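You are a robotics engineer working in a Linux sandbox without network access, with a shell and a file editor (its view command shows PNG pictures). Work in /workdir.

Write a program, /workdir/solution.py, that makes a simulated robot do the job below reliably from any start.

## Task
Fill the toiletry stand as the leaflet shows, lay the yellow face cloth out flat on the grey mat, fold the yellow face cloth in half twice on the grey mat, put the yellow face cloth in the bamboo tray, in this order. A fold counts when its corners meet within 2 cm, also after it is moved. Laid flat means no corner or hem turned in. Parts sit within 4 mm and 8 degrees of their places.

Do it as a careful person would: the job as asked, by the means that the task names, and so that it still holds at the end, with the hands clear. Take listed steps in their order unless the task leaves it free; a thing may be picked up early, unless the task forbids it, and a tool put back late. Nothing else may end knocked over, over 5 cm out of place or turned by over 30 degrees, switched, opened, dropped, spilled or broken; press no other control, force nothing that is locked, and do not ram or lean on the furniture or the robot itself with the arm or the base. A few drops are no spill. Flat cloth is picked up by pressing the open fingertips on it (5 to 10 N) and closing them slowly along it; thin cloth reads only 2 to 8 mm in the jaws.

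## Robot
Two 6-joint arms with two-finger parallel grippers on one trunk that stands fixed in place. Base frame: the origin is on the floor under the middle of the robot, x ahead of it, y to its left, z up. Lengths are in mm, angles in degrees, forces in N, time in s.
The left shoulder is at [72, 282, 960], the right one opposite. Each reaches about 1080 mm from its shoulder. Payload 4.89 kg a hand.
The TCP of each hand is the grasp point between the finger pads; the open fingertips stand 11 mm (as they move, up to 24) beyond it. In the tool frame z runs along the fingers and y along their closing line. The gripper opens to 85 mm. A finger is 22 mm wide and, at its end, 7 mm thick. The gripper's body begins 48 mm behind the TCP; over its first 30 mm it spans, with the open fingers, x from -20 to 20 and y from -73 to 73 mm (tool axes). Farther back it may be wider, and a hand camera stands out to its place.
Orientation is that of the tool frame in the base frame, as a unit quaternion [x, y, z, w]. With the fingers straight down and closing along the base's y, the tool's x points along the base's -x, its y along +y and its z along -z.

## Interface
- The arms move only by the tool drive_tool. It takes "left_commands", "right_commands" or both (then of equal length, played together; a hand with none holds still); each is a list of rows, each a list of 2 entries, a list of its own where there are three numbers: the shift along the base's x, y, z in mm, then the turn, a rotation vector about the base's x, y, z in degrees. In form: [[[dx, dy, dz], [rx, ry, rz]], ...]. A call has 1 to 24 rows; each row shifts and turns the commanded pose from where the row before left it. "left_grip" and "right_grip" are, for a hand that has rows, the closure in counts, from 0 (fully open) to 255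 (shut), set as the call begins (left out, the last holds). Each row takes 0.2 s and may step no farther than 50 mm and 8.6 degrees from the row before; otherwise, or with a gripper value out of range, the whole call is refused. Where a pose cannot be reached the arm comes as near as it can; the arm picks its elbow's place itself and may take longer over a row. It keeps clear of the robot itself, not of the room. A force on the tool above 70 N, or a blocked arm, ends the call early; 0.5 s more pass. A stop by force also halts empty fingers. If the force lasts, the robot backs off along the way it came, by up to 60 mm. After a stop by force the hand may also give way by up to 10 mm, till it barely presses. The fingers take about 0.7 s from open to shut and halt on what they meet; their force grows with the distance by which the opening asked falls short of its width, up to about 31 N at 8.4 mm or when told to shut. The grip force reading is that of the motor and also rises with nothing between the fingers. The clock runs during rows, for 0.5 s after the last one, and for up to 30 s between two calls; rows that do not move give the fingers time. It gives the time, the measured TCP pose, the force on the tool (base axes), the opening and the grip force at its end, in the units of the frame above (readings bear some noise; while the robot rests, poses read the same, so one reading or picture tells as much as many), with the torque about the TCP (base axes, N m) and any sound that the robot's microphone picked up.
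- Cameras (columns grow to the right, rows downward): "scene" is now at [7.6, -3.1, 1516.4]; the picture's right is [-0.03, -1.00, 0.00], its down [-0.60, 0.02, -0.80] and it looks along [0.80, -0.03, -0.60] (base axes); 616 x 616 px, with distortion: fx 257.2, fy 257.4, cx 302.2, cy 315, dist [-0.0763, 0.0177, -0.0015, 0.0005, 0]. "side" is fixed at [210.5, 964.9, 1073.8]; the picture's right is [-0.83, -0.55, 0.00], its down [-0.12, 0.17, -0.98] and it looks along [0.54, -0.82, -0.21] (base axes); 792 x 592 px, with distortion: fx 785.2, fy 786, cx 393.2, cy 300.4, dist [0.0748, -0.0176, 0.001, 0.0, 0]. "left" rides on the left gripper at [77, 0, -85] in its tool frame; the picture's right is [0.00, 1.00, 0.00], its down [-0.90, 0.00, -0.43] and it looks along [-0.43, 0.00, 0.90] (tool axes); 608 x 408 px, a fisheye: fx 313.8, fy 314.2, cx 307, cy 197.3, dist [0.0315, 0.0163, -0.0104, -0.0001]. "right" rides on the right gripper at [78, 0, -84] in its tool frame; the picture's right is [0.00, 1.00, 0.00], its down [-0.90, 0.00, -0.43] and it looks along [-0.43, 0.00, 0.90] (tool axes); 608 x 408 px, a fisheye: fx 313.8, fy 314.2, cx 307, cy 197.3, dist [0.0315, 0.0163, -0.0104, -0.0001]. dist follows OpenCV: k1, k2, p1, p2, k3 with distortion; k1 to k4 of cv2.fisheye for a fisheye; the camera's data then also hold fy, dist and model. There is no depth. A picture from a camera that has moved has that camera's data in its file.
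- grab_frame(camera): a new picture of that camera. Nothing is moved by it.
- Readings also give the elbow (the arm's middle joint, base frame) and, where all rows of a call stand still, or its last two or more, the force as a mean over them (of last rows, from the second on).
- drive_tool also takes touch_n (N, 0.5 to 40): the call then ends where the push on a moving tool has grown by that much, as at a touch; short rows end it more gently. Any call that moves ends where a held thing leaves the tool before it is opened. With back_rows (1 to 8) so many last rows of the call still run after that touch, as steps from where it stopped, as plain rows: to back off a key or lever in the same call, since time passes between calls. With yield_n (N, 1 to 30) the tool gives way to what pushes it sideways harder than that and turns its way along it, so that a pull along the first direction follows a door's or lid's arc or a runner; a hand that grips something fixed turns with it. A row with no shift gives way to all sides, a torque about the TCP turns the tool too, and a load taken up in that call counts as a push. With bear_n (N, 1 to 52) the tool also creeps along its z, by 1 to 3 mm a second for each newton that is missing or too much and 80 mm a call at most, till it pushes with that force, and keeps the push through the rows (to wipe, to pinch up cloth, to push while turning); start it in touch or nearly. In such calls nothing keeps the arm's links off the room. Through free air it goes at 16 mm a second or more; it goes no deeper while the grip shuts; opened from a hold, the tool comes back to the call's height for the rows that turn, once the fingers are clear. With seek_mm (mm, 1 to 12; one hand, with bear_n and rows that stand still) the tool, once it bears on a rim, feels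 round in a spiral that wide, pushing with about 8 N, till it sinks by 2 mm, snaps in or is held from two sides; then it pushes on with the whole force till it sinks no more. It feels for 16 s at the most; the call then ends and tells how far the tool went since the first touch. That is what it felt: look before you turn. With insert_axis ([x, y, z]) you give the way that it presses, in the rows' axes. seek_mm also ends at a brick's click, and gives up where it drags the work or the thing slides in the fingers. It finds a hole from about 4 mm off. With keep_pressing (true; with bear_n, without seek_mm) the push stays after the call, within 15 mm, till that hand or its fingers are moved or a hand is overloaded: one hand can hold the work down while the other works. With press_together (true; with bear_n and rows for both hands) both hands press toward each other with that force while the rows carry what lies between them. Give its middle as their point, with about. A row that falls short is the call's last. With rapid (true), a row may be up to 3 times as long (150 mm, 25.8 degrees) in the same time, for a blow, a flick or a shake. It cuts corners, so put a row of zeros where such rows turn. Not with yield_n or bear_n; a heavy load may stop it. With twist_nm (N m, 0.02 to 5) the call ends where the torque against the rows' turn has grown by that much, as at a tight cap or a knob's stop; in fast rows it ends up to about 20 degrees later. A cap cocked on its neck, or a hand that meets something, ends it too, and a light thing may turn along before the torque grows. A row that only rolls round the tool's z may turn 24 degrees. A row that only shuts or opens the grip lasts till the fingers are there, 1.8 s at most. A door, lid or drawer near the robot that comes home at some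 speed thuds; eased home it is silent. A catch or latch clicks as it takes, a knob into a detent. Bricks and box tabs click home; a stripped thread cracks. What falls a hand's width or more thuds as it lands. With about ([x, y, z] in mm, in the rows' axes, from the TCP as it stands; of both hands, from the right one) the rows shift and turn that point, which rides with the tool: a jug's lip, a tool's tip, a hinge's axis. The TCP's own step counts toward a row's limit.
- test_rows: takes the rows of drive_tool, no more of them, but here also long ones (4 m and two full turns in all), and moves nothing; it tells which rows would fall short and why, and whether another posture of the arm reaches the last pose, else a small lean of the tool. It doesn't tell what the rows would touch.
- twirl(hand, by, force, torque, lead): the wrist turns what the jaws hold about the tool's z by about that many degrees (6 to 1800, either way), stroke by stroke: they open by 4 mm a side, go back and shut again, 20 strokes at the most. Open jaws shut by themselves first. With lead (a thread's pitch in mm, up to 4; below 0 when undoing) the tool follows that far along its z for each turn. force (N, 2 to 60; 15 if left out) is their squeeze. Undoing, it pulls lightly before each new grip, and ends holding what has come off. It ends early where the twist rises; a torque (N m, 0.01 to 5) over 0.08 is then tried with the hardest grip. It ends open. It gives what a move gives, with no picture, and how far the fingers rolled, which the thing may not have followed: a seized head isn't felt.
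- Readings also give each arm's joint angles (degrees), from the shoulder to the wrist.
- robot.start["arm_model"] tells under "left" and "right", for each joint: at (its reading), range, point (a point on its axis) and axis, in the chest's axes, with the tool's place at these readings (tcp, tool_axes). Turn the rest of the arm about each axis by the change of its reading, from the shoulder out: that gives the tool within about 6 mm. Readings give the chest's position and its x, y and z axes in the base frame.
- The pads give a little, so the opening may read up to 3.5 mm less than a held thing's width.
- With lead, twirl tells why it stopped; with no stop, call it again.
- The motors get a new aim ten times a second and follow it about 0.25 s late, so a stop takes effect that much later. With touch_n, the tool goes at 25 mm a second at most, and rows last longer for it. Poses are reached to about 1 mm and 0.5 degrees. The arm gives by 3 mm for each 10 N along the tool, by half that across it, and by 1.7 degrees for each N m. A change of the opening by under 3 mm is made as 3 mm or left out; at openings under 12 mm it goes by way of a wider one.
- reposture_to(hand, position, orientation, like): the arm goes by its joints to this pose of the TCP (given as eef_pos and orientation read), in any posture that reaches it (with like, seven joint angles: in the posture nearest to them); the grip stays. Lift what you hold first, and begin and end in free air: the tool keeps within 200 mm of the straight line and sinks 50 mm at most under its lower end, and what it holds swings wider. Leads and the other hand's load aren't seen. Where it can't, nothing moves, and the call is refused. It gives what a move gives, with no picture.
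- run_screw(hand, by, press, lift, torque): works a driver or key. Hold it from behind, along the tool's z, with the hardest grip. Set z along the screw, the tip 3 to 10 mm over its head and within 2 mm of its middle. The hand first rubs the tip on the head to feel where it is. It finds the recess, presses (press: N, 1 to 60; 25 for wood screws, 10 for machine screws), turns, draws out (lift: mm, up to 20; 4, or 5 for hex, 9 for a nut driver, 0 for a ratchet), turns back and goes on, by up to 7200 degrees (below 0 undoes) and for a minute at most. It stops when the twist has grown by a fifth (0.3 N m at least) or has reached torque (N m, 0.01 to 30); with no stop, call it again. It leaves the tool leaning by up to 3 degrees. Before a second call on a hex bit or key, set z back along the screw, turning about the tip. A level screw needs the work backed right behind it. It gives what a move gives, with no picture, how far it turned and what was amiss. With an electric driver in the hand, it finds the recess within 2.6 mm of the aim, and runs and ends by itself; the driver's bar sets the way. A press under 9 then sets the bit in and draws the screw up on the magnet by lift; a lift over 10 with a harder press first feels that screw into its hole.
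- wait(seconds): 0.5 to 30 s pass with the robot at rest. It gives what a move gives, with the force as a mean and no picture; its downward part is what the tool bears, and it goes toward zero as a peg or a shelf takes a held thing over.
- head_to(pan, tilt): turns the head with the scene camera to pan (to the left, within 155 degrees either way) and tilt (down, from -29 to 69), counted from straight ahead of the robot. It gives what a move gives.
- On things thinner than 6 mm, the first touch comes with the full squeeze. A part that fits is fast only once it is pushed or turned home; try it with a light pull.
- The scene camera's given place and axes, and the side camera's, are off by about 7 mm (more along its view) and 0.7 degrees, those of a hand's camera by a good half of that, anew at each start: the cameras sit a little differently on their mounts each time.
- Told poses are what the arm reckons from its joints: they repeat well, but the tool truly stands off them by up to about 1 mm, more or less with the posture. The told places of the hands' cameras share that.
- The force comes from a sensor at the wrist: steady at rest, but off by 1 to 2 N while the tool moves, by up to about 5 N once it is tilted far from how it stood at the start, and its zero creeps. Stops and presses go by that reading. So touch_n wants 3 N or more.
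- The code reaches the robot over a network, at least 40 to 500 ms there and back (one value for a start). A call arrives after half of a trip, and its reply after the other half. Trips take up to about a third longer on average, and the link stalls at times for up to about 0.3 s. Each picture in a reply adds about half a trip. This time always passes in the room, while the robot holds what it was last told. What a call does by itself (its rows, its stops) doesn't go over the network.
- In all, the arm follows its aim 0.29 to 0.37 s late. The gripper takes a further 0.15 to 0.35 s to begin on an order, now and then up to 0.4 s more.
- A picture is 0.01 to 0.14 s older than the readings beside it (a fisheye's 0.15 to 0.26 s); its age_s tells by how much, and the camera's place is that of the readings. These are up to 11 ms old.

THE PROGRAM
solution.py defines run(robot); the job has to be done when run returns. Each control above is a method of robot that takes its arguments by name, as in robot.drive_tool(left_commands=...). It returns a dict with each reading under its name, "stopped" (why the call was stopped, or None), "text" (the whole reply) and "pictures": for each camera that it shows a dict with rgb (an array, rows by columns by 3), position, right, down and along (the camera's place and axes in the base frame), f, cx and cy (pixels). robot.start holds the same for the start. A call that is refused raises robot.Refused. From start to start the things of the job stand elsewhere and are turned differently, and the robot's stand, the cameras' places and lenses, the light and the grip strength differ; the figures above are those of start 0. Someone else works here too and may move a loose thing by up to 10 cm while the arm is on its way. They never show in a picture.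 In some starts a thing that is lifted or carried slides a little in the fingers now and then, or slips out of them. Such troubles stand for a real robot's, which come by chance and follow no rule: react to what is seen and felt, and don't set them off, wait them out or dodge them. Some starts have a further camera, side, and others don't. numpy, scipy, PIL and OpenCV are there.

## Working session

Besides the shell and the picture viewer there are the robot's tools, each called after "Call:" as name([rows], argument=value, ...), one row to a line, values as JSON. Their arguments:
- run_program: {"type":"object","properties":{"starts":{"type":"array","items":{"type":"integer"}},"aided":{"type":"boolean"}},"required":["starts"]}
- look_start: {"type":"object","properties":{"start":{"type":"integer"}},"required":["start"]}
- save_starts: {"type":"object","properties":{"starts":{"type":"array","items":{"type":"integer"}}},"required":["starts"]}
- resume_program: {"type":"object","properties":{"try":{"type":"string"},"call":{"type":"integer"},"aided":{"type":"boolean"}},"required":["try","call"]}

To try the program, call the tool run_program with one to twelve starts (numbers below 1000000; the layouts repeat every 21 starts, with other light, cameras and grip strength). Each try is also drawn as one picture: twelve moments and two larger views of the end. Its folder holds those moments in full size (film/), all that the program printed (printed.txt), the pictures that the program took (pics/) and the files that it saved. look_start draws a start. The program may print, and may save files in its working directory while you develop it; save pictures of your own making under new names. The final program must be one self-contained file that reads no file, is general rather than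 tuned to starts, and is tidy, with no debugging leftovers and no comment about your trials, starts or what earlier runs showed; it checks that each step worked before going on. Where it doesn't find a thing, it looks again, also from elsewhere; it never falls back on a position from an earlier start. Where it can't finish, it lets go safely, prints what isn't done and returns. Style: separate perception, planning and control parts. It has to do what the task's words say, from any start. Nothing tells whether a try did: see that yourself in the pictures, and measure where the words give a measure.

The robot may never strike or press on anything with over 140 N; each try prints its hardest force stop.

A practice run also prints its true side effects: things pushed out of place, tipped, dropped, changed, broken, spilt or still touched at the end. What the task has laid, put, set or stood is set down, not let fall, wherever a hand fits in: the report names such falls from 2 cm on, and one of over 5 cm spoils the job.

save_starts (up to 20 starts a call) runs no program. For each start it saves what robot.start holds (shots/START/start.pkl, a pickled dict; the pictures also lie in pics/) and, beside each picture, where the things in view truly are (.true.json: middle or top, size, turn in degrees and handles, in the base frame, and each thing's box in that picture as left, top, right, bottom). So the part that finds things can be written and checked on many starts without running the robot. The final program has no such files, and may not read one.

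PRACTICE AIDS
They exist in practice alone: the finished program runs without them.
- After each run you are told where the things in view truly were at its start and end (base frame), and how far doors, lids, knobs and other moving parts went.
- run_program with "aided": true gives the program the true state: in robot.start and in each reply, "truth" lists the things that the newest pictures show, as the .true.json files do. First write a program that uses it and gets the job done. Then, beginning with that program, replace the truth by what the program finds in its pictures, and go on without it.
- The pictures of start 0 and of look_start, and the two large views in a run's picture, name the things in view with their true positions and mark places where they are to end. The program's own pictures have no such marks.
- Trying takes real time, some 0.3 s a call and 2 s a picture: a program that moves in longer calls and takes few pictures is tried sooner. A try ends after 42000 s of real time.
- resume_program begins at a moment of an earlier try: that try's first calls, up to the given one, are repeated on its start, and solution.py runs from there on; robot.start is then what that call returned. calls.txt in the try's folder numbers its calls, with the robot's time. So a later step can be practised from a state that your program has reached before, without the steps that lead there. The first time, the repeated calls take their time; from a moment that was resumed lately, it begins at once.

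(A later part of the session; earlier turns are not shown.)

```bash
cd /workdir; cat > summ.py <<'E'
import json,glob,pickle
for s in range(40):
    T={}
    for f in glob.glob(f'shots/{s}/pics/*.true.json'):
        for t in json.load(open(f))['things']:
            T[t['name']+('_top' if 'top' in t else '')]=t
    d=pickle.load(open(f'shots/{s}/start.pkl','rb'))
    print('==',s,list(d['pictures']),d['left_eef_pos'],d['right_eef_pos'],d['head pan, tilt'],d['chest position'])
    if s<21:
      for k,t in sorted(T.items()):
        print('   ',k,{a:b for a,b in t.items() if a not in('name','box','tilt')})
E
python3 summ.py | cut -c1-330 | head -150
```

```text
== 0 ['scene', 'right', 'left', 'side'] [703.2, 339.8, 1030.5] [530.2, -181.8, 1026.1] [-1.9, 36.7] [-0.1, 0.2, 959.9]
    bamboo tray {'centre': [736.0, -317.0, 753.0], 'size': [195.0, 195.0, 26.0], 'yaw': -89.0, 'foot_top_z': [740.0, 766.0]}
    bamboo tray_top {'top': [736.0, -317.0, 746.0], 'size': [182.0, 182.0], 'yaw': -89.0}
    footed soap dish {'centre': [700.0, 412.0, 756.0], 'size': [58.0, 58.0, 33.0], 'yaw': -83.0, 'foot_top_z': [740.0, 773.0]}
    grey mat_top {'top': [785.0, 0.0, 743.0], 'size': [356.0, 346.0], 'yaw': -90.0}
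    lotion bottle {'centre': [626.0, 459.0, 782.0], 'size': [30.0, 30.0, 85.0], 'yaw': -79.0, 'foot_top_z': [740.0, 825.0]}
    round guest soap {'centre': [826.0, 516.0, 750.0], 'size': [45.0, 45.0, 21.0], 'yaw': 36.0, 'foot_top_z': [740.0, 761.0]}
    shampoo bottle {'centre': [920.0, 478.0, 782.0], 'size': [30.0, 30.0, 85.0], 'yaw': 65.0, 'foot_top_z': [740.0, 825.0]}
    shower gel bottle {'centre': [847.0, 354.0, 782.0], 'size': [30.0, 30.0, 85.0], 'yaw': -103.0, 'foot_top_z': [740.0, 825.0]}
    toiletry stand {'centre': [830.0, 246.0, 751.0], 'size': [72.0, 318.0, 22.0], 'yaw': -95.0, 'foot_top_z': [740.0, 762.0]}
    tooth mug {'centre': [962.0, 366.0, 777.0], 'size': [51.0, 51.0, 75.0], 'yaw': 63.0, 'foot_top_z': [740.0, 815.0]}
    yellow face cloth {'centre': [991.0, -355.0, 758.0], 'corners': [[898.0, -390.0, 746.0], [1058.0, -424.0, 743.0], [1082.0, -283.0, 747.0], [886.0, -264.0, 748.0]], 'top_z': 791.0, 'own_corners': [[1059.0, -271.0, 743.0], [1026.0, -414.0, 743.0], [986.0, -458.0, 743.0], [886.0, -264.0, 748.0]], 'lies_open': 0.35}
== 1 ['scene', 'right', 'left', 'side'] [409.5, 589.1, 1058.7] [483.1, -284.4, 1076.1] [-4.6, 37.3] [0.1, -0.0, 959.7]
    bamboo tray {'centre': [731.0, -418.0, 753.0], 'size': [195.0, 195.0, 26.0], 'yaw': -83.0, 'foot_top_z': [740.0, 766.0]}
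    bamboo tray_top {'top': [731.0, -418.0, 746.0], 'size': [182.0, 182.0], 'yaw': -83.0}
    footed soap dish {'centre': [707.0, 274.0, 756.0], 'size': [58.0, 58.0, 33.0], 'yaw': 126.0, 'foot_top_z': [740.0, 773.0]}
    grey mat_top {'top': [785.0, -100.0, 743.0], 'size': [356.0, 346.0], 'yaw': -90.0}
    lotion bottle {'centre': [876.0, 294.0, 782.0], 'size': [30.0, 30.0, 85.0], 'yaw': -134.0, 'foot_top_z': [740.0, 825.0]}
    round guest soap {'centre': [614.0, 294.0, 750.0], 'size': [45.0, 45.0, 21.0], 'yaw': 41.0, 'foot_top_z': [740.0, 761.0]}
    shampoo bottle {'centre': [1044.0, 295.0, 782.0], 'size': [30.0, 30.0, 85.0], 'yaw': 138.0, 'foot_top_z': [740.0, 825.0]}
    shower gel bottle {'centre': [699.0, 401.0, 782.0], 'size': [30.0, 30.0, 85.0], 'yaw': 0.0, 'foot_top_z': [740.0, 825.0]}
    toiletry stand {'centre': [757.0, 157.0, 751.0], 'size': [72.0, 318.0, 22.0], 'yaw': -87.0, 'foot_top_z': [740.0, 762.0]}
    tooth mug {'centre': [790.0, 422.0, 777.0], 'size': [51.0, 51.0, 75.0], 'yaw': -33.0, 'foot_top_z': [740.0, 815.0]}
    yellow face cloth {'centre': [980.0, -471.0, 758.0], 'corners': [[887.0, -484.0, 746.0], [1033.0, -553.0, 743.0], [1083.0, -414.0, 752.0], [898.0, -352.0, 747.0]], 'top_z': 793.0, 'own_corners': [[1070.0, -406.0, 743.0], [1003.0, -538.0, 743.0], [949.0, -569.0, 743.0], [898.0, -352.0, 747.0]], 'lies_open': 0.36}
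== 2 ['scene', 'right', 'left', 'side'] [659.2, 280.1, 1080.1] [529.5, -183.8, 1070.1] [6.9, 45.9] [0.1, 0.1, 960.0]
    bamboo tray {'centre': [709.0, -328.0, 753.0], 'size': [195.0, 195.0, 26.0], 'yaw': -90.0, 'foot_top_z': [740.0, 766.0]}
    bamboo tray_top {'top': [709.0, -328.0, 746.0], 'size': [182.0, 182.0], 'yaw': -90.0}
    footed soap dish {'centre': [639.0, 353.0, 756.0], 'size': [58.0, 58.0, 33.0], 'yaw': -101.0, 'foot_top_z': [740.0, 773.0]}
    grey mat_top {'top': [785.0, 0.0, 743.0], 'size': [356.0, 346.0], 'yaw': -90.0}
    lotion bottle {'centre': [854.0, 404.0, 782.0], 'size': [30.0, 30.0, 85.0], 'yaw': -142.0, 'foot_top_z': [740.0, 825.0]}
    round guest soap {'centre': [683.0, 554.0, 750.0], 'size': [45.0, 45.0, 21.0], 'yaw': 155.0, 'foot_top_z': [740.0, 761.0]}
    shampoo bottle {'centre': [831.0, 325.0, 782.0], 'size': [30.0, 30.0, 85.0], 'yaw': -151.0, 'foot_top_z': [740.0, 825.0]}
    shower gel bottle {'centre': [943.0, 424.0, 782.0], 'size': [30.0, 30.0, 85.0], 'yaw': 72.0, 'foot_top_z': [740.0, 825.0]}
    toiletry stand {'centre': [785.0, 250.0, 751.0], 'size': [72.0, 318.0, 22.0], 'yaw': -90.0, 'foot_top_z': [740.0, 762.0]}
    tooth mug {'centre': [939.0, 341.0, 777.0], 'size': [51.0, 51.0, 75.0], 'yaw': 2.0, 'foot_top_z': [740.0, 815.0]}
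    yellow face cloth {'centre': [991.0, -328.0, 760.0], 'corners': [[871.0, -253.0, 748.0], [901.0, -385.0, 746.0], [1077.0, -378.0, 749.0], [1044.0, -226.0, 753.0]], 'top_z': 799.0, 'own_corners': [[1052.0, -236.0, 743.0], [1046.0, -376.0, 743.0], [1014.0, -432.0, 743.0], [871.0, -253.0, 748.0]], 'lies_open': 0.36}
== 3 ['scene', 'right', 'left', 'side'] [649.8, 344.1, 1027.4] [711.6, -287.9, 984.8] [1.9, 46.5] [0.1, 0.1, 960.2]
    bamboo tray {'centre': [733.0, -317.0, 753.0], 'size': [195.0, 195.0, 26.0], 'yaw': -84.0, 'foot_top_z': [740.0, 766.0]}
    bamboo tray_top {'top': [733.0, -317.0, 746.0], 'size': [182.0, 182.0], 'yaw': -84.0}
    footed soap dish {'centre': [657.0, 424.0, 756.0], 'size': [58.0, 58.0, 33.0], 'yaw': 131.0, 'foot_top_z': [740.0, 773.0]}
    grey mat_top {'top': [785.0, 0.0, 743.0], 'size': [356.0, 346.0], 'yaw': -90.0}
    lotion bottle {'centre': [957.0, 442.0, 782.0], 'size': [30.0, 30.0, 85.0], 'yaw': 173.0, 'foot_top_z': [740.0, 825.0]}
    round guest soap {'centre': [765.0, 519.0, 750.0], 'size': [45.0, 45.0, 21.0], 'yaw': -3.0, 'foot_top_z': [740.0, 761.0]}
    shampoo bottle {'centre': [660.0, 340.0, 782.0], 'size': [30.0, 30.0, 85.0], 'yaw': -54.0, 'foot_top_z': [740.0, 825.0]}
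    shower gel bottle {'centre': [830.0, 439.0, 782.0], 'size': [30.0, 30.0, 85.0], 'yaw': 71.0, 'foot_top_z': [740.0, 825.0]}
    toiletry stand {'centre': [830.0, 259.0, 751.0], 'size': [72.0, 318.0, 22.0], 'yaw': -92.0, 'foot_top_z': [740.0, 762.0]}
    tooth mug {'centre': [756.0, 391.0, 777.0], 'size': [51.0, 51.0, 75.0], 'yaw': -58.0, 'foot_top_z': [740.0, 815.0]}
    yellow face cloth {'centre': [962.0, -360.0, 758.0], 'corners': [[872.0, -393.0, 746.0], [1025.0, -431.0, 743.0], [1049.0, -278.0, 763.0], [859.0, -260.0, 748.0]], 'top_z': 790.0, 'own_corners': [[1036.0, -285.0, 743.0], [993.0, -421.0, 745.0], [951.0, -462.0, 743.0], [859.0, -260.0, 748.0]], 'lies_open': 0.36}
== 4 ['scene', 'right', 'left', 'side'] [572.1, 351.8, 1003.4] [574.6, -173.5, 986.1] [0.7, 35.9] [-0.2, -0.1, 960.1]
    bamboo tray {'centre': [720.0, -320.0, 753.0], 'size': [195.0, 195.0, 26.0], 'yaw': -81.0, 'foot_top_z': [740.0, 766.0]}
    bamboo tray_top {'top': [720.0, -320.0, 746.0], 'size': [182.0, 182.0], 'yaw': -81.0}
    footed soap dish {'centre': [869.0, 351.0, 756.0], 'size': [58.0, 58.0, 33.0], 'yaw': 171.0, 'foot_top_z': [740.0, 773.0]}
    grey mat_top {'top': [785.0, 0.0, 743.0], 'size': [356.0, 346.0], 'yaw': -90.0}
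    lotion bottle {'centre': [899.0, 435.0, 782.0], 'size': [30.0, 30.0, 85.0], 'yaw': -98.0, 'foot_top_z': [740.0, 825.0]}
    round guest soap {'centre': [655.0, 433.0, 750.0], 'size': [45.0, 45.0, 21.0], 'yaw': -22.0, 'foot_top_z': [740.0, 761.0]}
    shampoo bottle {'centre': [688.0, 528.0, 782.0], 'size': [30.0, 30.0, 85.0], 'yaw': 43.0, 'foot_top_z': [740.0, 825.0]}
    shower gel bottle {'centre': [725.0, 375.0, 782.0], 'size': [30.0, 30.0, 85.0], 'yaw': -121.0, 'foot_top_z': [740.0, 825.0]}
    toiletry stand {'centre': [808.0, 251.0, 751.0], 'size': [72.0, 318.0, 22.0], 'yaw': -95.0, 'foot_top_z': [740.0, 762.0]}
    tooth mug {'centre': [822.0, 510.0, 777.0], 'size': [51.0, 51.0, 75.0], 'yaw': -132.0, 'foot_top_z': [740.0, 815.0]}
    yellow face cloth {'centre': [1021.0, -299.0, 757.0], 'corners': [[928.0, -343.0, 746.0], [1096.0, -361.0, 743.0], [1105.0, -219.0, 755.0], [907.0, -212.0, 748.0]], 'top_z': 789.0, 'own_corners': [[1083.0, -207.0, 743.0], [1063.0, -355.0, 743.0], [1022.0, -405.0, 743.0], [907.0, -212.0, 748.0]], 'lies_open': 0.37}
== 5 ['scene', 'right', 'left', 'side'] [587.0, 188.7, 1083.3] [515.8, -219.9, 994.3] [2.8, 34.5] [0.1, -0.1, 959.9]
    bamboo tray {'centre': [724.0, -410.0, 753.0], 'size': [195.0, 195.0, 26.0], 'yaw': -85.0, 'foot_top_z': [740.0, 766.0]}
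    bamboo tray_top {'top': [724.0, -410.0, 746.0], 'size': [182.0, 182.0], 'yaw': -85.0}
    footed soap dish {'centre': [642.0, 312.0, 756.0], 'size': [58.0, 58.0, 33.0], 'yaw': -130.0, 'foot_top_z': [740.0, 773.0]}
    grey mat_top {'top': [785.0, -50.0, 743.0], 'size': [356.0, 346.0], 'yaw': -90.0}
    lotion bottle {'centre': [759.0, 449.0, 782.0], 'size': [30.0, 30.0, 85.0], 'yaw': -153.0, 'foot_top_z': [740.0, 825.0]}
    round guest soap {'centre': [690.0, 407.0, 750.0], 'size': [45.0, 45.0, 21.0], 'yaw': -71.0, 'foot_top_z': [740.0, 761.0]}
    shampoo bottle {'centre': [808.0, 333.0, 782.0], 'size': [30.0, 30.0, 85.0], 'yaw': 121.0, 'foot_top_z': [740.0, 825.0]}
    shower gel bottle {'centre': [888.0, 358.0, 782.0], 'size': [30.0, 30.0, 85.0], 'yaw': -159.0, 'foot_top_z': [740.0, 825.0]}
    toiletry stand {'centre': [798.0, 211.0, 751.0], 'size': [72.0, 318.0, 22.0], 'yaw': -89.0, 'foot_top_z': [740.0, 762.0]}
    tooth mug {'centre': [738.0, 301.0, 777.0], 'size': [51.0, 51.0, 75.0], 'yaw': -23.0, 'foot_top_z': [740.0, 815.0]}
    yellow face cloth {'centre': [1001.0, -354.0, 757.0], 'corners': [[898.0, -370.0, 747.0], [1060.0, -431.0, 743.0], [1098.0, -294.0, 745.0], [920.0, -240.0, 747.0]], 'top_z': 790.0, 'own_corners': [[1084.0, -278.0, 743.0], [1029.0, -418.0, 743.0], [979.0, -457.0, 743.0], [920.0, -240.0, 747.0]], 'lies_open': 0.36}
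== 6 ['scene', 'right', 'left', 'side'] [557.8, 229.3, 1068.3] [624.5, -164.5, 1049.9] [2.4, 51.7] [-0.1, 0.1, 959.9]
    bamboo tray {'centre': [712.0, -332.0, 753.0], 'size': [195.0, 195.0, 26.0], 'yaw': -93.0, 'foot_top_z': [740.0, 766.0]}
    bamboo tray_top {'top': [712.0, -332.0, 746.0], 'size': [182.0, 182.0], 'yaw': -93.0}
    footed soap dish {'centre': [877.0, 377.0, 756.0], 'size': [58.0, 58.0, 33.0], 'yaw': 0.0, 'foot_top_z': [740.0, 773.0]}
    grey mat_top {'top': [785.0, 0.0, 743.0], 'size': [356.0, 346.0], 'yaw': -90.0}
    lotion bottle {'centre': [711.0, 334.0, 782.0], 'size': [30.0, 30.0, 85.0], 'yaw': -162.0, 'foot_top_z': [740.0, 825.0]}
    round guest soap {'centre': [814.0, 521.0, 750.0], 'size': [45.0, 45.0, 21.0], 'yaw': -1.0, 'foot_top_z': [740.0, 761.0]}
    shampoo bottle {'centre': [887.0, 547.0, 782.0], 'size': [30.0, 30.0, 85.0], 'yaw': 13.0, 'foot_top_z': [740.0, 825.0]}
    shower gel bottle {'centre': [980.0, 262.0, 782.0], 'size': [30.0, 30.0, 85.0], 'yaw': 54.0, 'foot_top_z': [740.0, 825.0]}
    toiletry stand {'centre': [782.0, 245.0, 751.0], 'size': [72.0, 318.0, 22.0], 'yaw': -91.0, 'foot_top_z': [740.0, 762.0]}
    tooth mug {'centre': [802.0, 368.0, 777.0], 'size': [51.0, 51.0, 75.0], 'yaw': -6.0, 'foot_top_z': [740.0, 815.0]}
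    yellow face cloth {'centre': [984.0, -329.0, 760.0], 'corners': [[865.0, -254.0, 748.0], [894.0, -384.0, 746.0], [1066.0, -379.0, 751.0], [1038.0, -227.0, 755.0]], 'top_z': 798.0, 'own_corners': [[1045.0, -236.0, 743.0], [1036.0, -377.0, 743.0], [1005.0, -432.0, 743.0], [865.0, -254.0, 748.0]], 'lies_open': 0.36}
== 7 ['scene', 'right', 'left', 'side'] [394.1, 624.6, 1033.2] [581.4, -197.6, 1038.4] [1.7, 42.1] [0.1, 0.0, 960.0]
    bamboo tray {'centre': [713.0, -356.0, 753.0], 'size': [195.0, 195.0, 26.0], 'yaw': -87.0, 'foot_top_z': [740.0, 766.0]}
    bamboo tray_top {'top': [713.0, -356.0, 746.0], 'size': [182.0, 182.0], 'yaw': -87.0}
    footed soap dish {'centre': [676.0, 327.0, 756.0], 'size': [58.0, 58.0, 33.0], 'yaw': -68.0, 'foot_top_z': [740.0, 773.0]}
    grey mat_top {'top': [785.0, 0.0, 743.0], 'size': [356.0, 346.0], 'yaw': -90.0}
    lotion bottle {'centre': [804.0, 388.0, 782.0], 'size': [30.0, 30.0, 85.0], 'yaw': 113.0, 'foot_top_z': [740.0, 825.0]}
    round guest soap {'centre': [981.0, 315.0, 750.0], 'size': [45.0, 45.0, 21.0], 'yaw': 171.0, 'foot_top_z': [740.0, 761.0]}
    shampoo bottle {'centre': [663.0, 450.0, 782.0], 'size': [30.0, 30.0, 85.0], 'yaw': -62.0, 'foot_top_z': [740.0, 825.0]}
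    shower gel bottle {'centre': [953.0, 510.0, 782.0], 'size': [30.0, 30.0, 85.0], 'yaw': 20.0, 'foot_top_z': [740.0, 825.0]}
    toiletry stand {'centre': [804.0, 232.0, 751.0], 'size': [72.0, 318.0, 22.0], 'yaw': -90.0, 'foot_top_z': [740.0, 762.0]}
    tooth mug {'centre': [955.0, 427.0, 777.0], 'size': [51.0, 51.0, 75.0], 'yaw': -175.0, 'foot_top_z': [740.0, 815.0]}
    yellow face cloth {'centre': [974.0, -349.0, 759.0], 'corners': [[857.0, -269.0, 748.0], [886.0, -396.0, 746.0], [1050.0, -409.0, 743.0], [1043.0, -257.0, 766.0]], 'top_z': 793.0, 'own_corners': [[1036.0, -261.0, 743.0], [1017.0, -404.0, 743.0], [976.0, -454.0, 743.0], [857.0, -269.0, 748.0]], 'lies_open': 0.35}
== 8 ['scene', 'right', 'left', 'side'] [399.1, 635.1, 983.7] [676.7, -282.3, 991.3] [5.3, 44.7] [-0.1, -0.1, 960.0]
    bamboo tray {'centre': [715.0, -334.0, 753.0], 'size': [195.0, 195.0, 26.0], 'yaw': -88.0, 'foot_top_z': [740.0, 766.0]}
    bamboo tray_top {'top': [715.0, -334.0, 746.0], 'size': [182.0, 182.0], 'yaw': -88.0}
    footed soap dish {'centre': [729.0, 392.0, 756.0], 'size': [58.0, 58.0, 33.0], 'yaw': -69.0, 'foot_top_z': [740.0, 773.0]}
    grey mat_top {'top': [785.0, 0.0, 743.0], 'size': [356.0, 346.0], 'yaw': -90.0}
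    lotion bottle {'centre': [964.0, 499.0, 782.0], 'size': [30.0, 30.0, 85.0], 'yaw': -131.0, 'foot_top_z': [740.0, 825.0]}
    round guest soap {'centre': [721.0, 489.0, 750.0], 'size': [45.0, 45.0, 21.0], 'yaw': 74.0, 'foot_top_z': [740.0, 761.0]}
    shampoo bottle {'centre': [836.0, 382.0, 782.0], 'size': [30.0, 30.0, 85.0], 'yaw': -71.0, 'foot_top_z': [740.0, 825.0]}
    shower gel bottle {'centre': [783.0, 554.0, 782.0], 'size': [30.0, 30.0, 85.0], 'yaw': 116.0, 'foot_top_z': [740.0, 825.0]}
    toiletry stand {'centre': [794.0, 245.0, 751.0], 'size': [72.0, 318.0, 22.0], 'yaw': -86.0, 'foot_top_z': [740.0, 762.0]}
    tooth mug {'centre': [931.0, 383.0, 777.0], 'size': [51.0, 51.0, 75.0], 'yaw': 141.0, 'foot_top_z': [740.0, 815.0]}
    yellow face cloth {'centre': [1015.0, -328.0, 759.0], 'corners': [[897.0, -248.0, 748.0], [923.0, -382.0, 747.0], [1096.0, -381.0, 749.0], [1069.0, -225.0, 750.0]], 'top_z': 797.0, 'own_corners': [[1077.0, -239.0, 743.0], [1065.0, -377.0, 743.0], [1033.0, -432.0, 743.0], [897.0, -248.0, 748.0]], 'lies_open': 0.36}
== 9 ['scene', 'right', 'left', 'side'] [398.7, 593.8, 1059.4] [694.3, -368.4, 1017.1] [-1.8, 43.7] [0.0, 0.1, 960.0]
    bamboo tray {'centre': [699.0, -460.0, 753.0], 'size': [195.0, 195.0, 26.0], 'yaw': -91.0, 'foot_top_z': [740.0, 766.0]}
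    bamboo tray_top {'top': [699.0, -460.0, 746.0], 'size': [182.0, 182.0], 'yaw': -91.0}
    footed soap dish {'centre': [728.0, 443.0, 756.0], 'size': [58.0, 58.0, 33.0], 'yaw': -119.0, 'foot_top_z': [740.0, 773.0]}
    grey mat_top {'top': [785.0, -100.0, 743.0], 'size': [356.0, 346.0], 'yaw': -90.0}
    lotion bottle {'centre': [641.0, 253.0, 782.0], 'size': [30.0, 30.0, 85.0], 'yaw': 53.0, 'foot_top_z': [740.0, 825.0]}
    round guest soap {'centre': [739.0, 309.0, 750.0], 'size': [45.0, 45.0, 21.0], 'yaw': -74.0, 'foot_top_z': [740.0, 761.0]}
    shampoo bottle {'centre': [641.0, 448.0, 782.0], 'size': [30.0, 30.0, 85.0], 'yaw': -120.0, 'foot_top_z': [740.0, 825.0]}
    shower gel bottle {'centre': [859.0, 279.0, 782.0], 'size': [30.0, 30.0, 85.0], 'yaw': -11.0, 'foot_top_z': [740.0, 825.0]}
    toiletry stand {'centre': [790.0, 154.0, 751.0], 'size': [72.0, 318.0, 22.0], 'yaw': -95.0, 'foot_top_z': [740.0, 762.0]}
    tooth mug {'centre': [933.0, 283.0, 777.0], 'size': [51.0, 51.0, 75.0], 'yaw': -36.0, 'foot_top_z': [740.0, 815.0]}
    yellow face cloth {'centre': [1011.0, -400.0, 758.0], 'corners': [[925.0, -441.0, 746.0], [1081.0, -463.0, 743.0], [1096.0, -318.0, 751.0], [903.0, -314.0, 747.0]], 'top_z': 790.0, 'own_corners': [[1074.0, -308.0, 743.0], [1048.0, -457.0, 744.0], [1012.0, -501.0, 743.0], [903.0, -314.0, 747.0]], 'lies_open': 0.35}
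== 10 ['scene', 'right', 'left', 'side'] [491.1, 269.9, 1062.1] [576.2, -175.0, 1050.2] [8.4, 49.3] [-0.0, 0.0, 959.9]
    bamboo tray {'centre': [715.0, -251.0, 753.0], 'size': [195.0, 195.0, 26.0], 'yaw': -94.0, 'foot_top_z': [740.0, 766.0]}
    bamboo tray_top {'top': [715.0, -251.0, 746.0], 'size': [182.0, 182.0], 'yaw': -94.0}
    footed soap dish {'centre': [617.0, 399.0, 756.0], 'size': [58.0, 58.0, 33.0], 'yaw': 17.0, 'foot_top_z': [740.0, 773.0]}
    grey mat_top {'top': [785.0, 50.0, 743.0], 'size': [356.0, 346.0], 'yaw': -90.0}
    lotion bottle {'centre': [884.0, 529.0, 782.0], 'size': [30.0, 30.0, 85.0], 'yaw': -26.0, 'foot_top_z': [740.0, 825.0]}
    round guest soap {'centre': [640.0, 488.0, 750.0], 'size': [45.0, 45.0, 21.0], 'yaw': -126.0, 'foot_top_z': [740.0, 761.0]}
    shampoo bottle {'centre': [825.0, 409.0, 782.0], 'size': [30.0, 30.0, 85.0], 'yaw': 129.0, 'foot_top_z': [740.0, 825.0]}
    shower gel bottle {'centre': [736.0, 623.0, 782.0], 'size': [30.0, 30.0, 85.0], 'yaw': 5.0, 'foot_top_z': [740.0, 825.0]}
    toiletry stand {'centre': [834.0, 301.0, 751.0], 'size': [72.0, 318.0, 22.0], 'yaw': -88.0, 'foot_top_z': [740.0, 762.0]}
    tooth mug {'centre': [942.0, 435.0, 777.0], 'size': [51.0, 51.0, 75.0], 'yaw': -64.0, 'foot_top_z': [740.0, 815.0]}
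    yellow face cloth {'centre': [1009.0, -288.0, 760.0], 'corners': [[892.0, -208.0, 748.0], [936.0, -349.0, 749.0], [1091.0, -343.0, 747.0], [1068.0, -189.0, 755.0]], 'top_z': 802.0, 'own_corners': [[1074.0, -199.0, 743.0], [1060.0, -339.0, 743.0], [1027.0, -392.0, 743.0], [892.0, -208.0, 748.0]], 'lies_open': 0.35}
== 11 ['scene', 'right', 'left', 'side'] [635.1, 363.8, 1012.7] [657.0, -191.6, 1030.9] [2.0, 45.7] [0.1, 0.0, 960.0]
    bamboo tray {'centre': [711.0, -346.0, 753.0], 'size': [195.0, 195.0, 26.0], 'yaw': -99.0, 'foot_top_z': [740.0, 766.0]}
    bamboo tray_top {'top': [711.0, -346.0, 746.0], 'size': [182.0, 182.0], 'yaw': -99.0}
    footed soap dish {'centre': [823.0, 554.0, 756.0], 'size': [58.0, 58.0, 33.0], 'yaw': -127.0, 'foot_top_z': [740.0, 773.0]}
    grey mat_top {'top': [785.0, 0.0, 743.0], 'size': [356.0, 346.0], 'yaw': -90.0}
    lotion bottle {'centre': [802.0, 311.0, 782.0], 'size': [30.0, 30.0, 85.0], 'yaw': 77.0, 'foot_top_z': [740.0, 825.0]}
    round guest soap {'centre': [946.0, 362.0, 750.0], 'size': [45.0, 45.0, 21.0], 'yaw': -151.0, 'foot_top_z': [740.0, 761.0]}
    shampoo bottle {'centre': [978.0, 445.0, 782.0], 'size': [30.0, 30.0, 85.0], 'yaw': 73.0, 'foot_top_z': [740.0, 825.0]}
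    shower gel bottle {'centre': [631.0, 358.0, 782.0], 'size': [30.0, 30.0, 85.0], 'yaw': -128.0, 'foot_top_z': [740.0, 825.0]}
    toiletry stand {'centre': [841.0, 236.0, 751.0], 'size': [72.0, 318.0, 22.0], 'yaw': -91.0, 'foot_top_z': [740.0, 762.0]}
    tooth mug {'centre': [793.0, 409.0, 777.0], 'size': [51.0, 51.0, 75.0], 'yaw': -134.0, 'foot_top_z': [740.0, 815.0]}
    yellow face cloth {'centre': [983.0, -288.0, 760.0], 'corners': [[862.0, -219.0, 747.0], [911.0, -357.0, 751.0], [1069.0, -332.0, 746.0], [1017.0, -181.0, 754.0]], 'top_z': 795.0, 'own_corners': [[1027.0, -190.0, 743.0], [1036.0, -332.0, 743.0], [1013.0, -389.0, 743.0], [862.0, -219.0, 747.0]], 'lies_open': 0.34}
== 12 ['scene', 'right', 'left', 'side'] [402.8, 632.5, 988.1] [536.5, -160.4, 1081.2] [1.1, 43.7] [-0.0, -0.0, 960.3]
    bamboo tray {'centre': [733.0, -352.0, 753.0], 'size': [195.0, 195.0, 26.0], 'yaw': -93.0, 'foot_top_z': [740.0, 766.0]}
    bamboo tray_top {'top': [733.0, -352.0, 746.0], 'size': [182.0, 182.0], 'yaw': -93.0}
    footed soap dish {'centre': [622.0, 362.0, 756.0], 'size': [58.0, 58.0, 33.0], 'yaw': -157.0, 'foot_top_z': [740.0, 773.0]}
    grey mat_top {'top': [785.0, 0.0, 743.0], 'size': [356.0, 346.0], 'yaw': -90.0}
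    lotion bottle {'centre': [787.0, 391.0, 782.0], 'size': [30.0, 30.0, 85.0], 'yaw': -61.0, 'foot_top_z': [740.0, 825.0]}Exception ignored on flushing sys.stdout:
BrokenPipeError: [Errno 32] Broken pipe
```

```bash
cd /workdir; python3 - <<'E'
import json,glob,pickle
for s in range(40):
    T={}
    for f in glob.glob(f'shots/{s}/pics/*.true.json'):
        for t in json.load(open(f))['things']:
            T[t['name']+('_top' if 'top' in t else '')]=t
    d=pickle.load(open(f'shots/{s}/start.pkl','rb'))
    c=T.get('yellow face cloth',{})
    print(s,len(d['pictures']),'mat',T['grey mat_top']['top'],T['grey mat_top']['size'],'st',T['toiletry stand']['centre'][:2],T['toiletry stand']['yaw'],T['toiletry stand']['size'][1],'tray',T['bamboo tray']['centre'][:2],'cl',c.get('centre'),c.get('lies_open'), len(T))
E
python3 - <<'E'
import cv2,numpy as np
ims=[cv2.imread(f'/workdir/shots/{s}/pics/000_side.png') for s in range(12)]
ims=[cv2.resize(i,(528,395),interpolation=cv2.INTER_AREA) for i in ims]
cv2.imwrite('/tmp/m.png',np.vstack([np.hstack(ims[i:i+3]) for i in range(0,12,3)]))
E
```

```text
0 4 mat [785.0, 0.0, 743.0] [356.0, 346.0] st [830.0, 246.0] -95.0 318.0 tray [736.0, -317.0] cl [991.0, -355.0, 758.0] 0.35 11
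1 4 mat [785.0, -100.0, 743.0] [356.0, 346.0] st [757.0, 157.0] -87.0 318.0 tray [731.0, -418.0] cl [980.0, -471.0, 758.0] 0.36 11
2 4 mat [785.0, 0.0, 743.0] [356.0, 346.0] st [785.0, 250.0] -90.0 318.0 tray [709.0, -328.0] cl [991.0, -328.0, 760.0] 0.36 11
3 4 mat [785.0, 0.0, 743.0] [356.0, 346.0] st [830.0, 259.0] -92.0 318.0 tray [733.0, -317.0] cl [962.0, -360.0, 758.0] 0.36 11
4 4 mat [785.0, 0.0, 743.0] [356.0, 346.0] st [808.0, 251.0] -95.0 318.0 tray [720.0, -320.0] cl [1021.0, -299.0, 757.0] 0.37 11
5 4 mat [785.0, -50.0, 743.0] [356.0, 346.0] st [798.0, 211.0] -89.0 318.0 tray [724.0, -410.0] cl [1001.0, -354.0, 757.0] 0.36 11
6 4 mat [785.0, 0.0, 743.0] [356.0, 346.0] st [782.0, 245.0] -91.0 318.0 tray [712.0, -332.0] cl [984.0, -329.0, 760.0] 0.36 11
7 4 mat [785.0, 0.0, 743.0] [356.0, 346.0] st [804.0, 232.0] -90.0 318.0 tray [713.0, -356.0] cl [974.0, -349.0, 759.0] 0.35 11
8 4 mat [785.0, 0.0, 743.0] [356.0, 346.0] st [794.0, 245.0] -86.0 318.0 tray [715.0, -334.0] cl [1015.0, -328.0, 759.0] 0.36 11
9 4 mat [785.0, -100.0, 743.0] [356.0, 346.0] st [790.0, 154.0] -95.0 318.0 tray [699.0, -460.0] cl [1011.0, -400.0, 758.0] 0.35 11
10 4 mat [785.0, 50.0, 743.0] [356.0, 346.0] st [834.0, 301.0] -88.0 318.0 tray [715.0, -251.0] cl [1009.0, -288.0, 760.0] 0.35 11
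11 4 mat [785.0, 0.0, 743.0] [356.0, 346.0] st [841.0, 236.0] -91.0 318.0 tray [711.0, -346.0] cl [983.0, -288.0, 760.0] 0.34 11
12 4 mat [785.0, 0.0, 743.0] [356.0, 346.0] st [844.0, 271.0] -87.0 318.0 tray [733.0, -352.0] cl [1027.0, -274.0, 758.0] 0.36 11
13 4 mat [785.0, 50.0, 743.0] [356.0, 346.0] st [792.0, 290.0] -90.0 318.0 tray [715.0, -256.0] cl [988.0, -304.0, 759.0] 0.36 11
14 4 mat [785.0, -100.0, 743.0] [356.0, 346.0] st [777.0, 167.0] -86.0 318.0 tray [712.0, -460.0] cl [1024.0, -378.0, 760.0] 0.35 11
15 4 mat [835.0, 0.0, 743.0] [356.0, 346.0] st [873.0, 244.0] -90.0 318.0 tray [767.0, -359.0] cl [1048.0, -373.0, 759.0] 0.36 11
16 4 mat [785.0, 0.0, 743.0] [356.0, 346.0] st [829.0, 240.0] -92.0 318.0 tray [723.0, -348.0] cl [995.0, -306.0, 761.0] 0.36 11
17 4 mat [785.0, 100.0, 743.0] [356.0, 346.0] st [813.0, 345.0] -86.0 318.0 tray [729.0, -253.0] cl [995.0, -182.0, 759.0] 0.35 11
18 4 mat [785.0, 0.0, 743.0] [356.0, 346.0] st [781.0, 240.0] -92.0 318.0 tray [724.0, -328.0] cl [977.0, -346.0, 758.0] 0.36 11
19 4 mat [785.0, 0.0, 743.0] [356.0, 346.0] st [775.0, 260.0] -89.0 318.0 tray [709.0, -342.0] cl [1031.0, -323.0, 758.0] 0.34 11
20 4 mat [785.0, -100.0, 743.0] [356.0, 346.0] st [804.0, 148.0] -90.0 318.0 tray [716.0, -413.0] cl [1030.0, -380.0, 758.0] 0.34 11
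21 4 mat [785.0, 0.0, 743.0] [356.0, 346.0] st [830.0, 246.0] -95.0 318.0 tray [736.0, -317.0] cl [991.0, -355.0, 758.0] 0.35 11
22 4 mat [785.0, -100.0, 743.0] [356.0, 346.0] st [757.0, 157.0] -87.0 318.0 tray [731.0, -418.0] cl [980.0, -471.0, 758.0] 0.36 11
23 4 mat [785.0, 0.0, 743.0] [356.0, 346.0] st [785.0, 250.0] -90.0 318.0 tray [709.0, -328.0] cl [991.0, -328.0, 760.0] 0.36 11
24 4 mat [785.0, 0.0, 743.0] [356.0, 346.0] st [830.0, 259.0] -92.0 318.0 tray [733.0, -318.0] cl [961.0, -360.0, 758.0] 0.36 11
25 4 mat [785.0, 0.0, 743.0] [356.0, 346.0] st [808.0, 251.0] -95.0 318.0 tray [720.0, -321.0] cl [1021.0, -300.0, 757.0] 0.37 11
26 4 mat [785.0, -50.0, 743.0] [356.0, 346.0] st [798.0, 211.0] -89.0 318.0 tray [724.0, -410.0] cl [1001.0, -354.0, 757.0] 0.36 11
27 4 mat [785.0, 0.0, 743.0] [356.0, 346.0] st [782.0, 245.0] -91.0 318.0 tray [712.0, -332.0] cl [984.0, -329.0, 760.0] 0.36 11
28 4 mat [785.0, 0.0, 743.0] [356.0, 346.0] st [804.0, 232.0] -90.0 318.0 tray [713.0, -356.0] cl [974.0, -349.0, 759.0] 0.35 11
29 4 mat [785.0, 0.0, 743.0] [356.0, 346.0] st [794.0, 245.0] -86.0 318.0 tray [715.0, -334.0] cl [1015.0, -328.0, 759.0] 0.36 11
30 4 mat [785.0, -100.0, 743.0] [356.0, 346.0] st [790.0, 154.0] -95.0 318.0 tray [699.0, -460.0] cl [1010.0, -401.0, 758.0] 0.35 11
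31 4 mat [785.0, 50.0, 743.0] [356.0, 346.0] st [834.0, 301.0] -88.0 318.0 tray [715.0, -251.0] cl [1009.0, -288.0, 760.0] 0.35 11
32 4 mat [785.0, 0.0, 743.0] [356.0, 346.0] st [841.0, 236.0] -91.0 318.0 tray [711.0, -346.0] cl [983.0, -288.0, 760.0] 0.34 11
33 4 mat [785.0, 0.0, 743.0] [356.0, 346.0] st [844.0, 271.0] -87.0 318.0 tray [733.0, -352.0] cl [1027.0, -274.0, 758.0] 0.36 11
34 4 mat [785.0, 50.0, 743.0] [356.0, 346.0] st [792.0, 290.0] -90.0 318.0 tray [715.0, -256.0] cl [988.0, -304.0, 759.0] 0.36 11
35 4 mat [785.0, -100.0, 743.0] [356.0, 346.0] st [777.0, 168.0] -86.0 318.0 tray [713.0, -459.0] cl [1024.0, -377.0, 760.0] 0.35 11
36 4 mat [835.0, 0.0, 743.0] [356.0, 346.0] st [873.0, 244.0] -90.0 318.0 tray [767.0, -359.0] cl [1048.0, -373.0, 759.0] 0.36 11
37 4 mat [785.0, 0.0, 743.0] [356.0, 346.0] st [829.0, 240.0] -92.0 318.0 tray [723.0, -348.0] cl [995.0, -306.0, 761.0] 0.36 11
38 4 mat [785.0, 100.0, 743.0] [356.0, 346.0] st [812.0, 346.0] -86.0 318.0 tray [729.0, -253.0] cl [995.0, -181.0, 759.0] 0.35 11
39 4 mat [785.0, 0.0, 743.0] [356.0, 346.0] st [781.0, 240.0] -92.0 318.0 tray [724.0, -328.0] cl [977.0, -346.0, 758.0] 0.36 11
```

View /tmp/m.png

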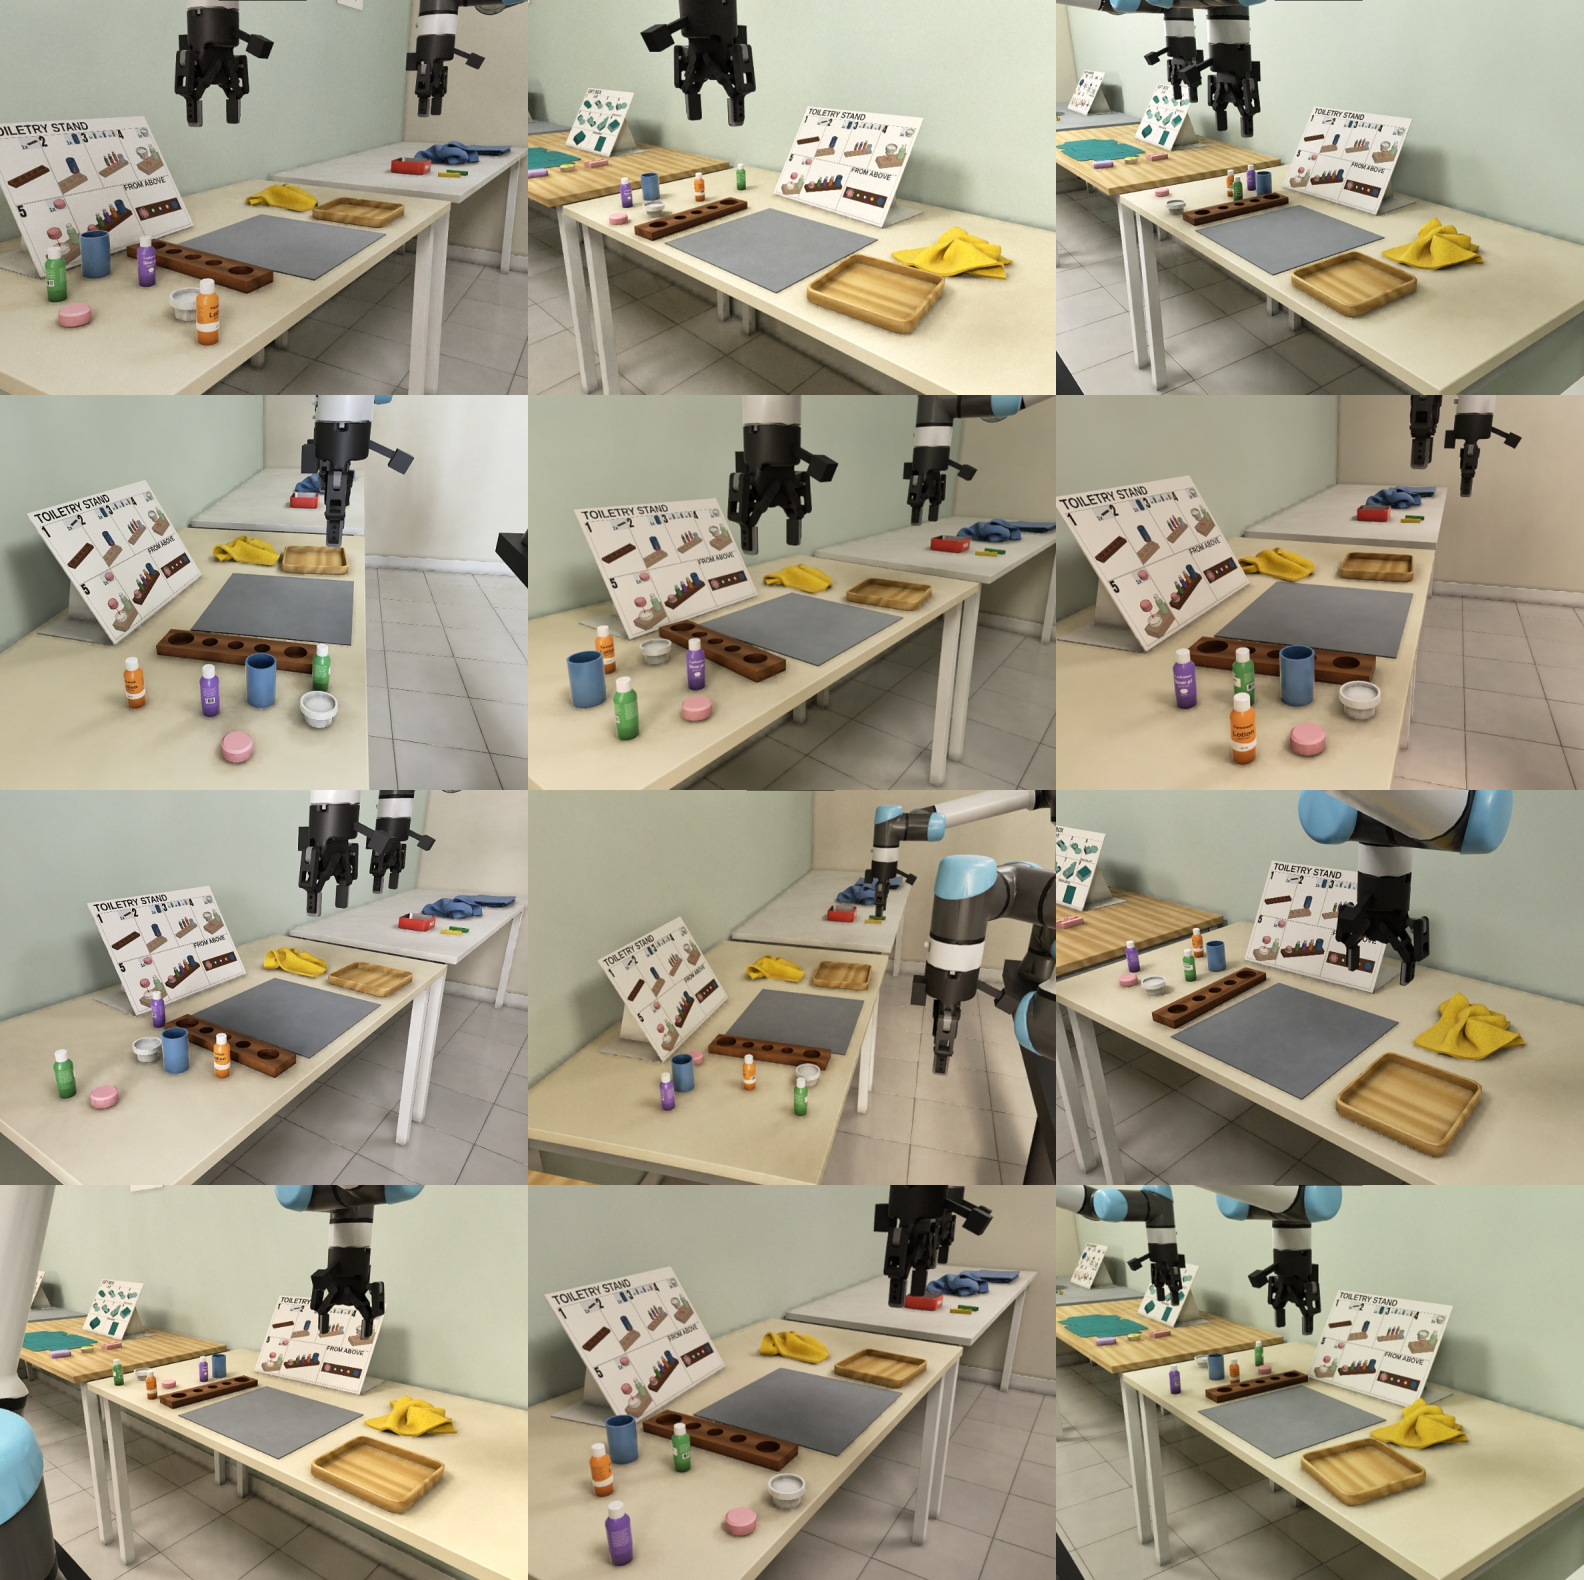

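```bash
cd /workdir; python3 - <<'E'
import cv2,numpy as np
a=cv2.imread('shots/1/pics/000_side.png')[150:350,380:620]
b=cv2.imread('shots/11/pics/000_side.png')[150:350,360:600]
c=cv2.imread('shots/4/pics/000_side.png')[150:380,50:350]
d=cv2.imread('shots/10/pics/000_side.png')[110:380,0:330]
ims=[cv2.resize(i,(840,700),interpolation=cv2.INTER_CUBIC) for i in (a,b,c,d)]
cv2.imwrite('/tmp/m.png',np.vstack([np.hstack(ims[:2]),np.hstack(ims[2:])]))
E
```

```text
(no output)
```

View /tmp/m.png

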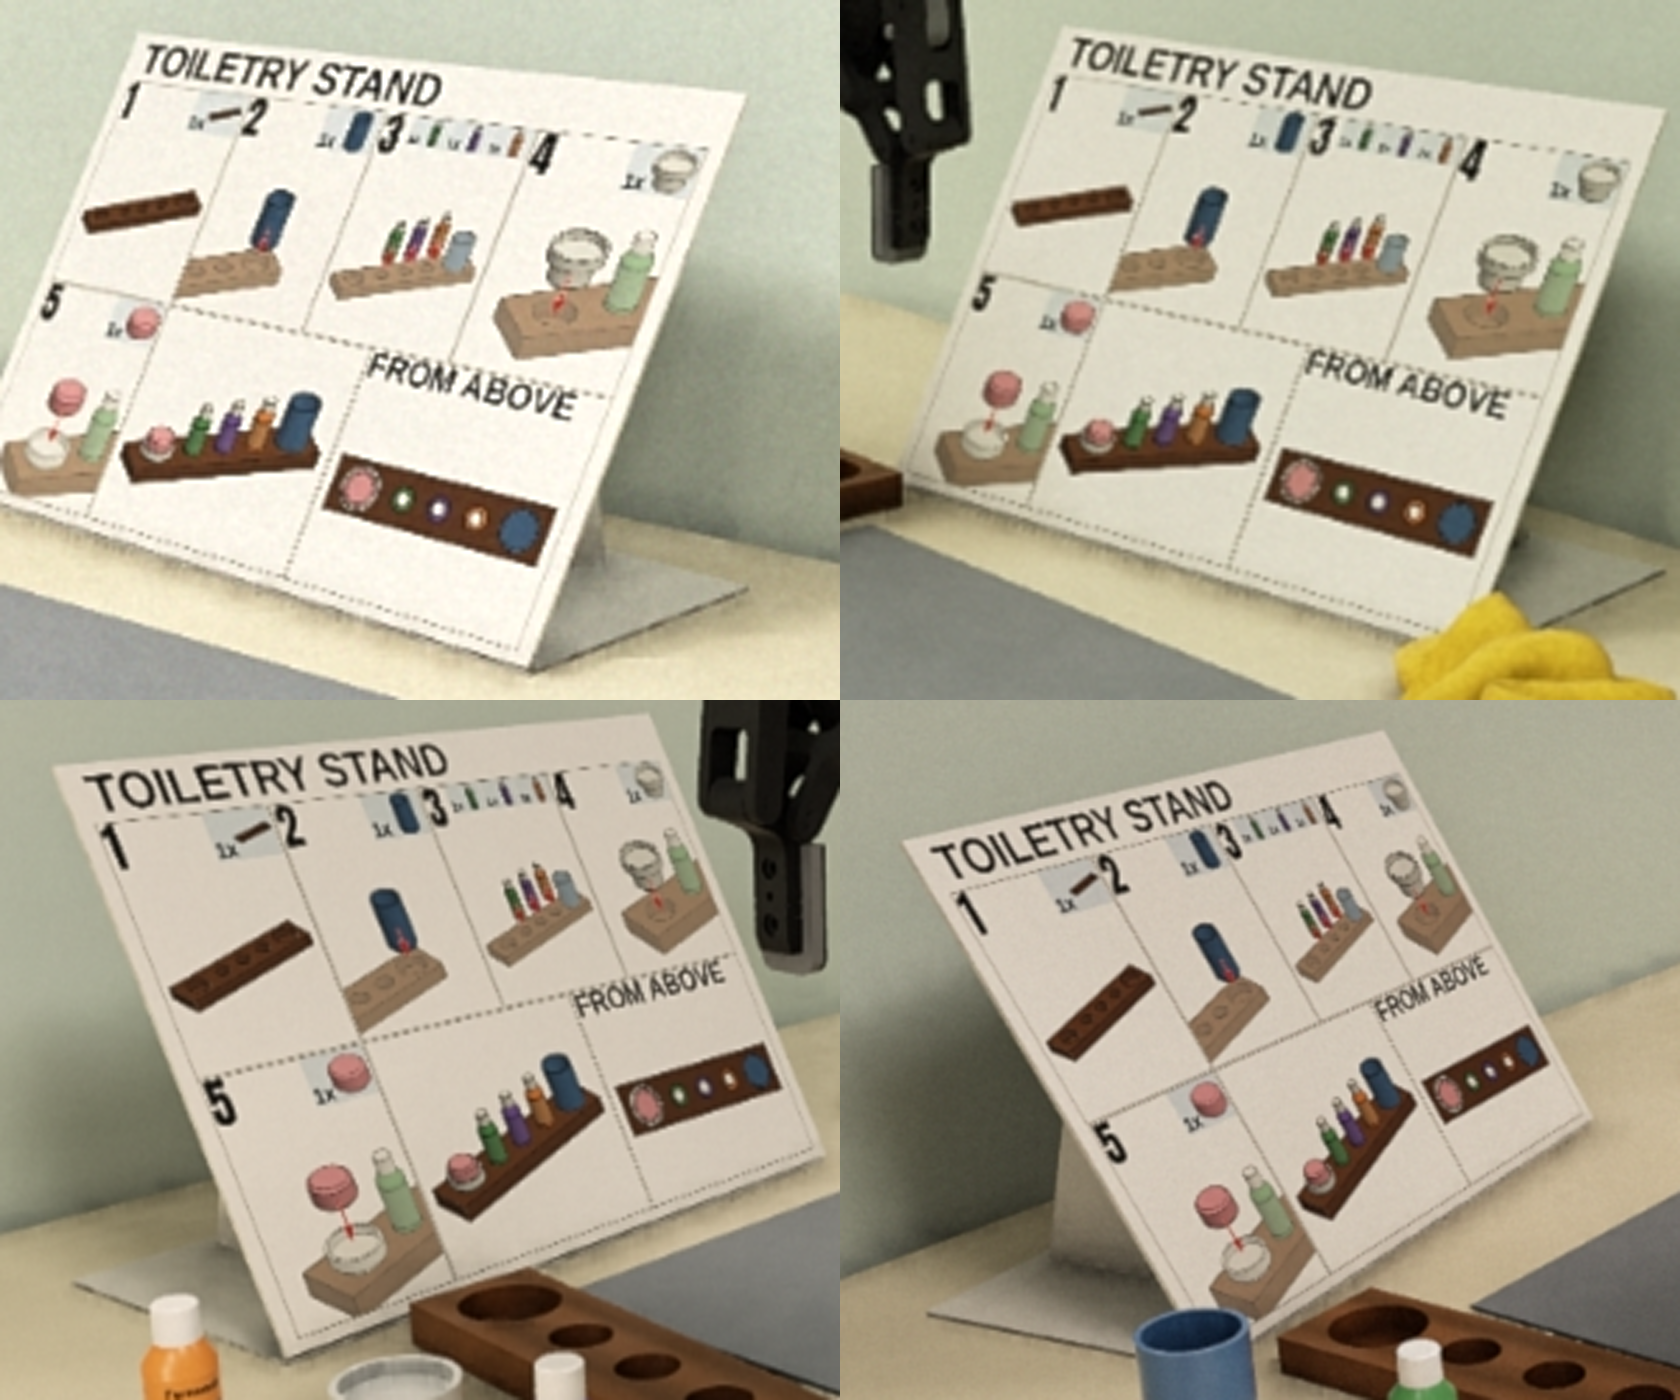

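Call:
look_start(start=1)

```text
t: 0.0
left_eef_pos: [409.5, 589.1, 1058.7]
left_orientation: [0.0, 1.0, 0.0, 0.0]
left_ft_force: [0.0, 0.0, 0.0]
left_ft_torque: [0.0, 0.0, 0.0]
left_grip_width: 85.2
left_gripper_force: 0.2
left_joint angles: [-46.0, -16.7, 0.0, 116.4, 99.7, 90.0, -46.0]
left_elbow: [-20.1, 326.9, 1366.9]
right_eef_pos: [483.1, -284.4, 1076.1]
right_orientation: [0.001, 1.0, 0.0, 0.0]
right_ft_force: [0.0, 0.0, 0.0]
right_ft_torque: [0.0, 0.0, 0.0]
right_grip_width: 85.2
right_gripper_force: 0.1
right_joint angles: [0.2, -8.6, 0.0, 107.7, 99.1, 90.0, 0.3]
right_elbow: [-3.1, -413.1, 1380.0]
chest position: [0.1, -0.0, 959.7]
chest axes: [[1.0, 0.0, 0.0], [0.0, 1.0, 0.0], [0.0, 0.0, 1.0]]
head pan, tilt: [-4.6, 37.3]
pictures: runs/003_start1/pics/000_scene.png, runs/003_start1/pics/000_right.png, runs/003_start1/pics/000_left.png, runs/003_start1/pics/000_side.png
```

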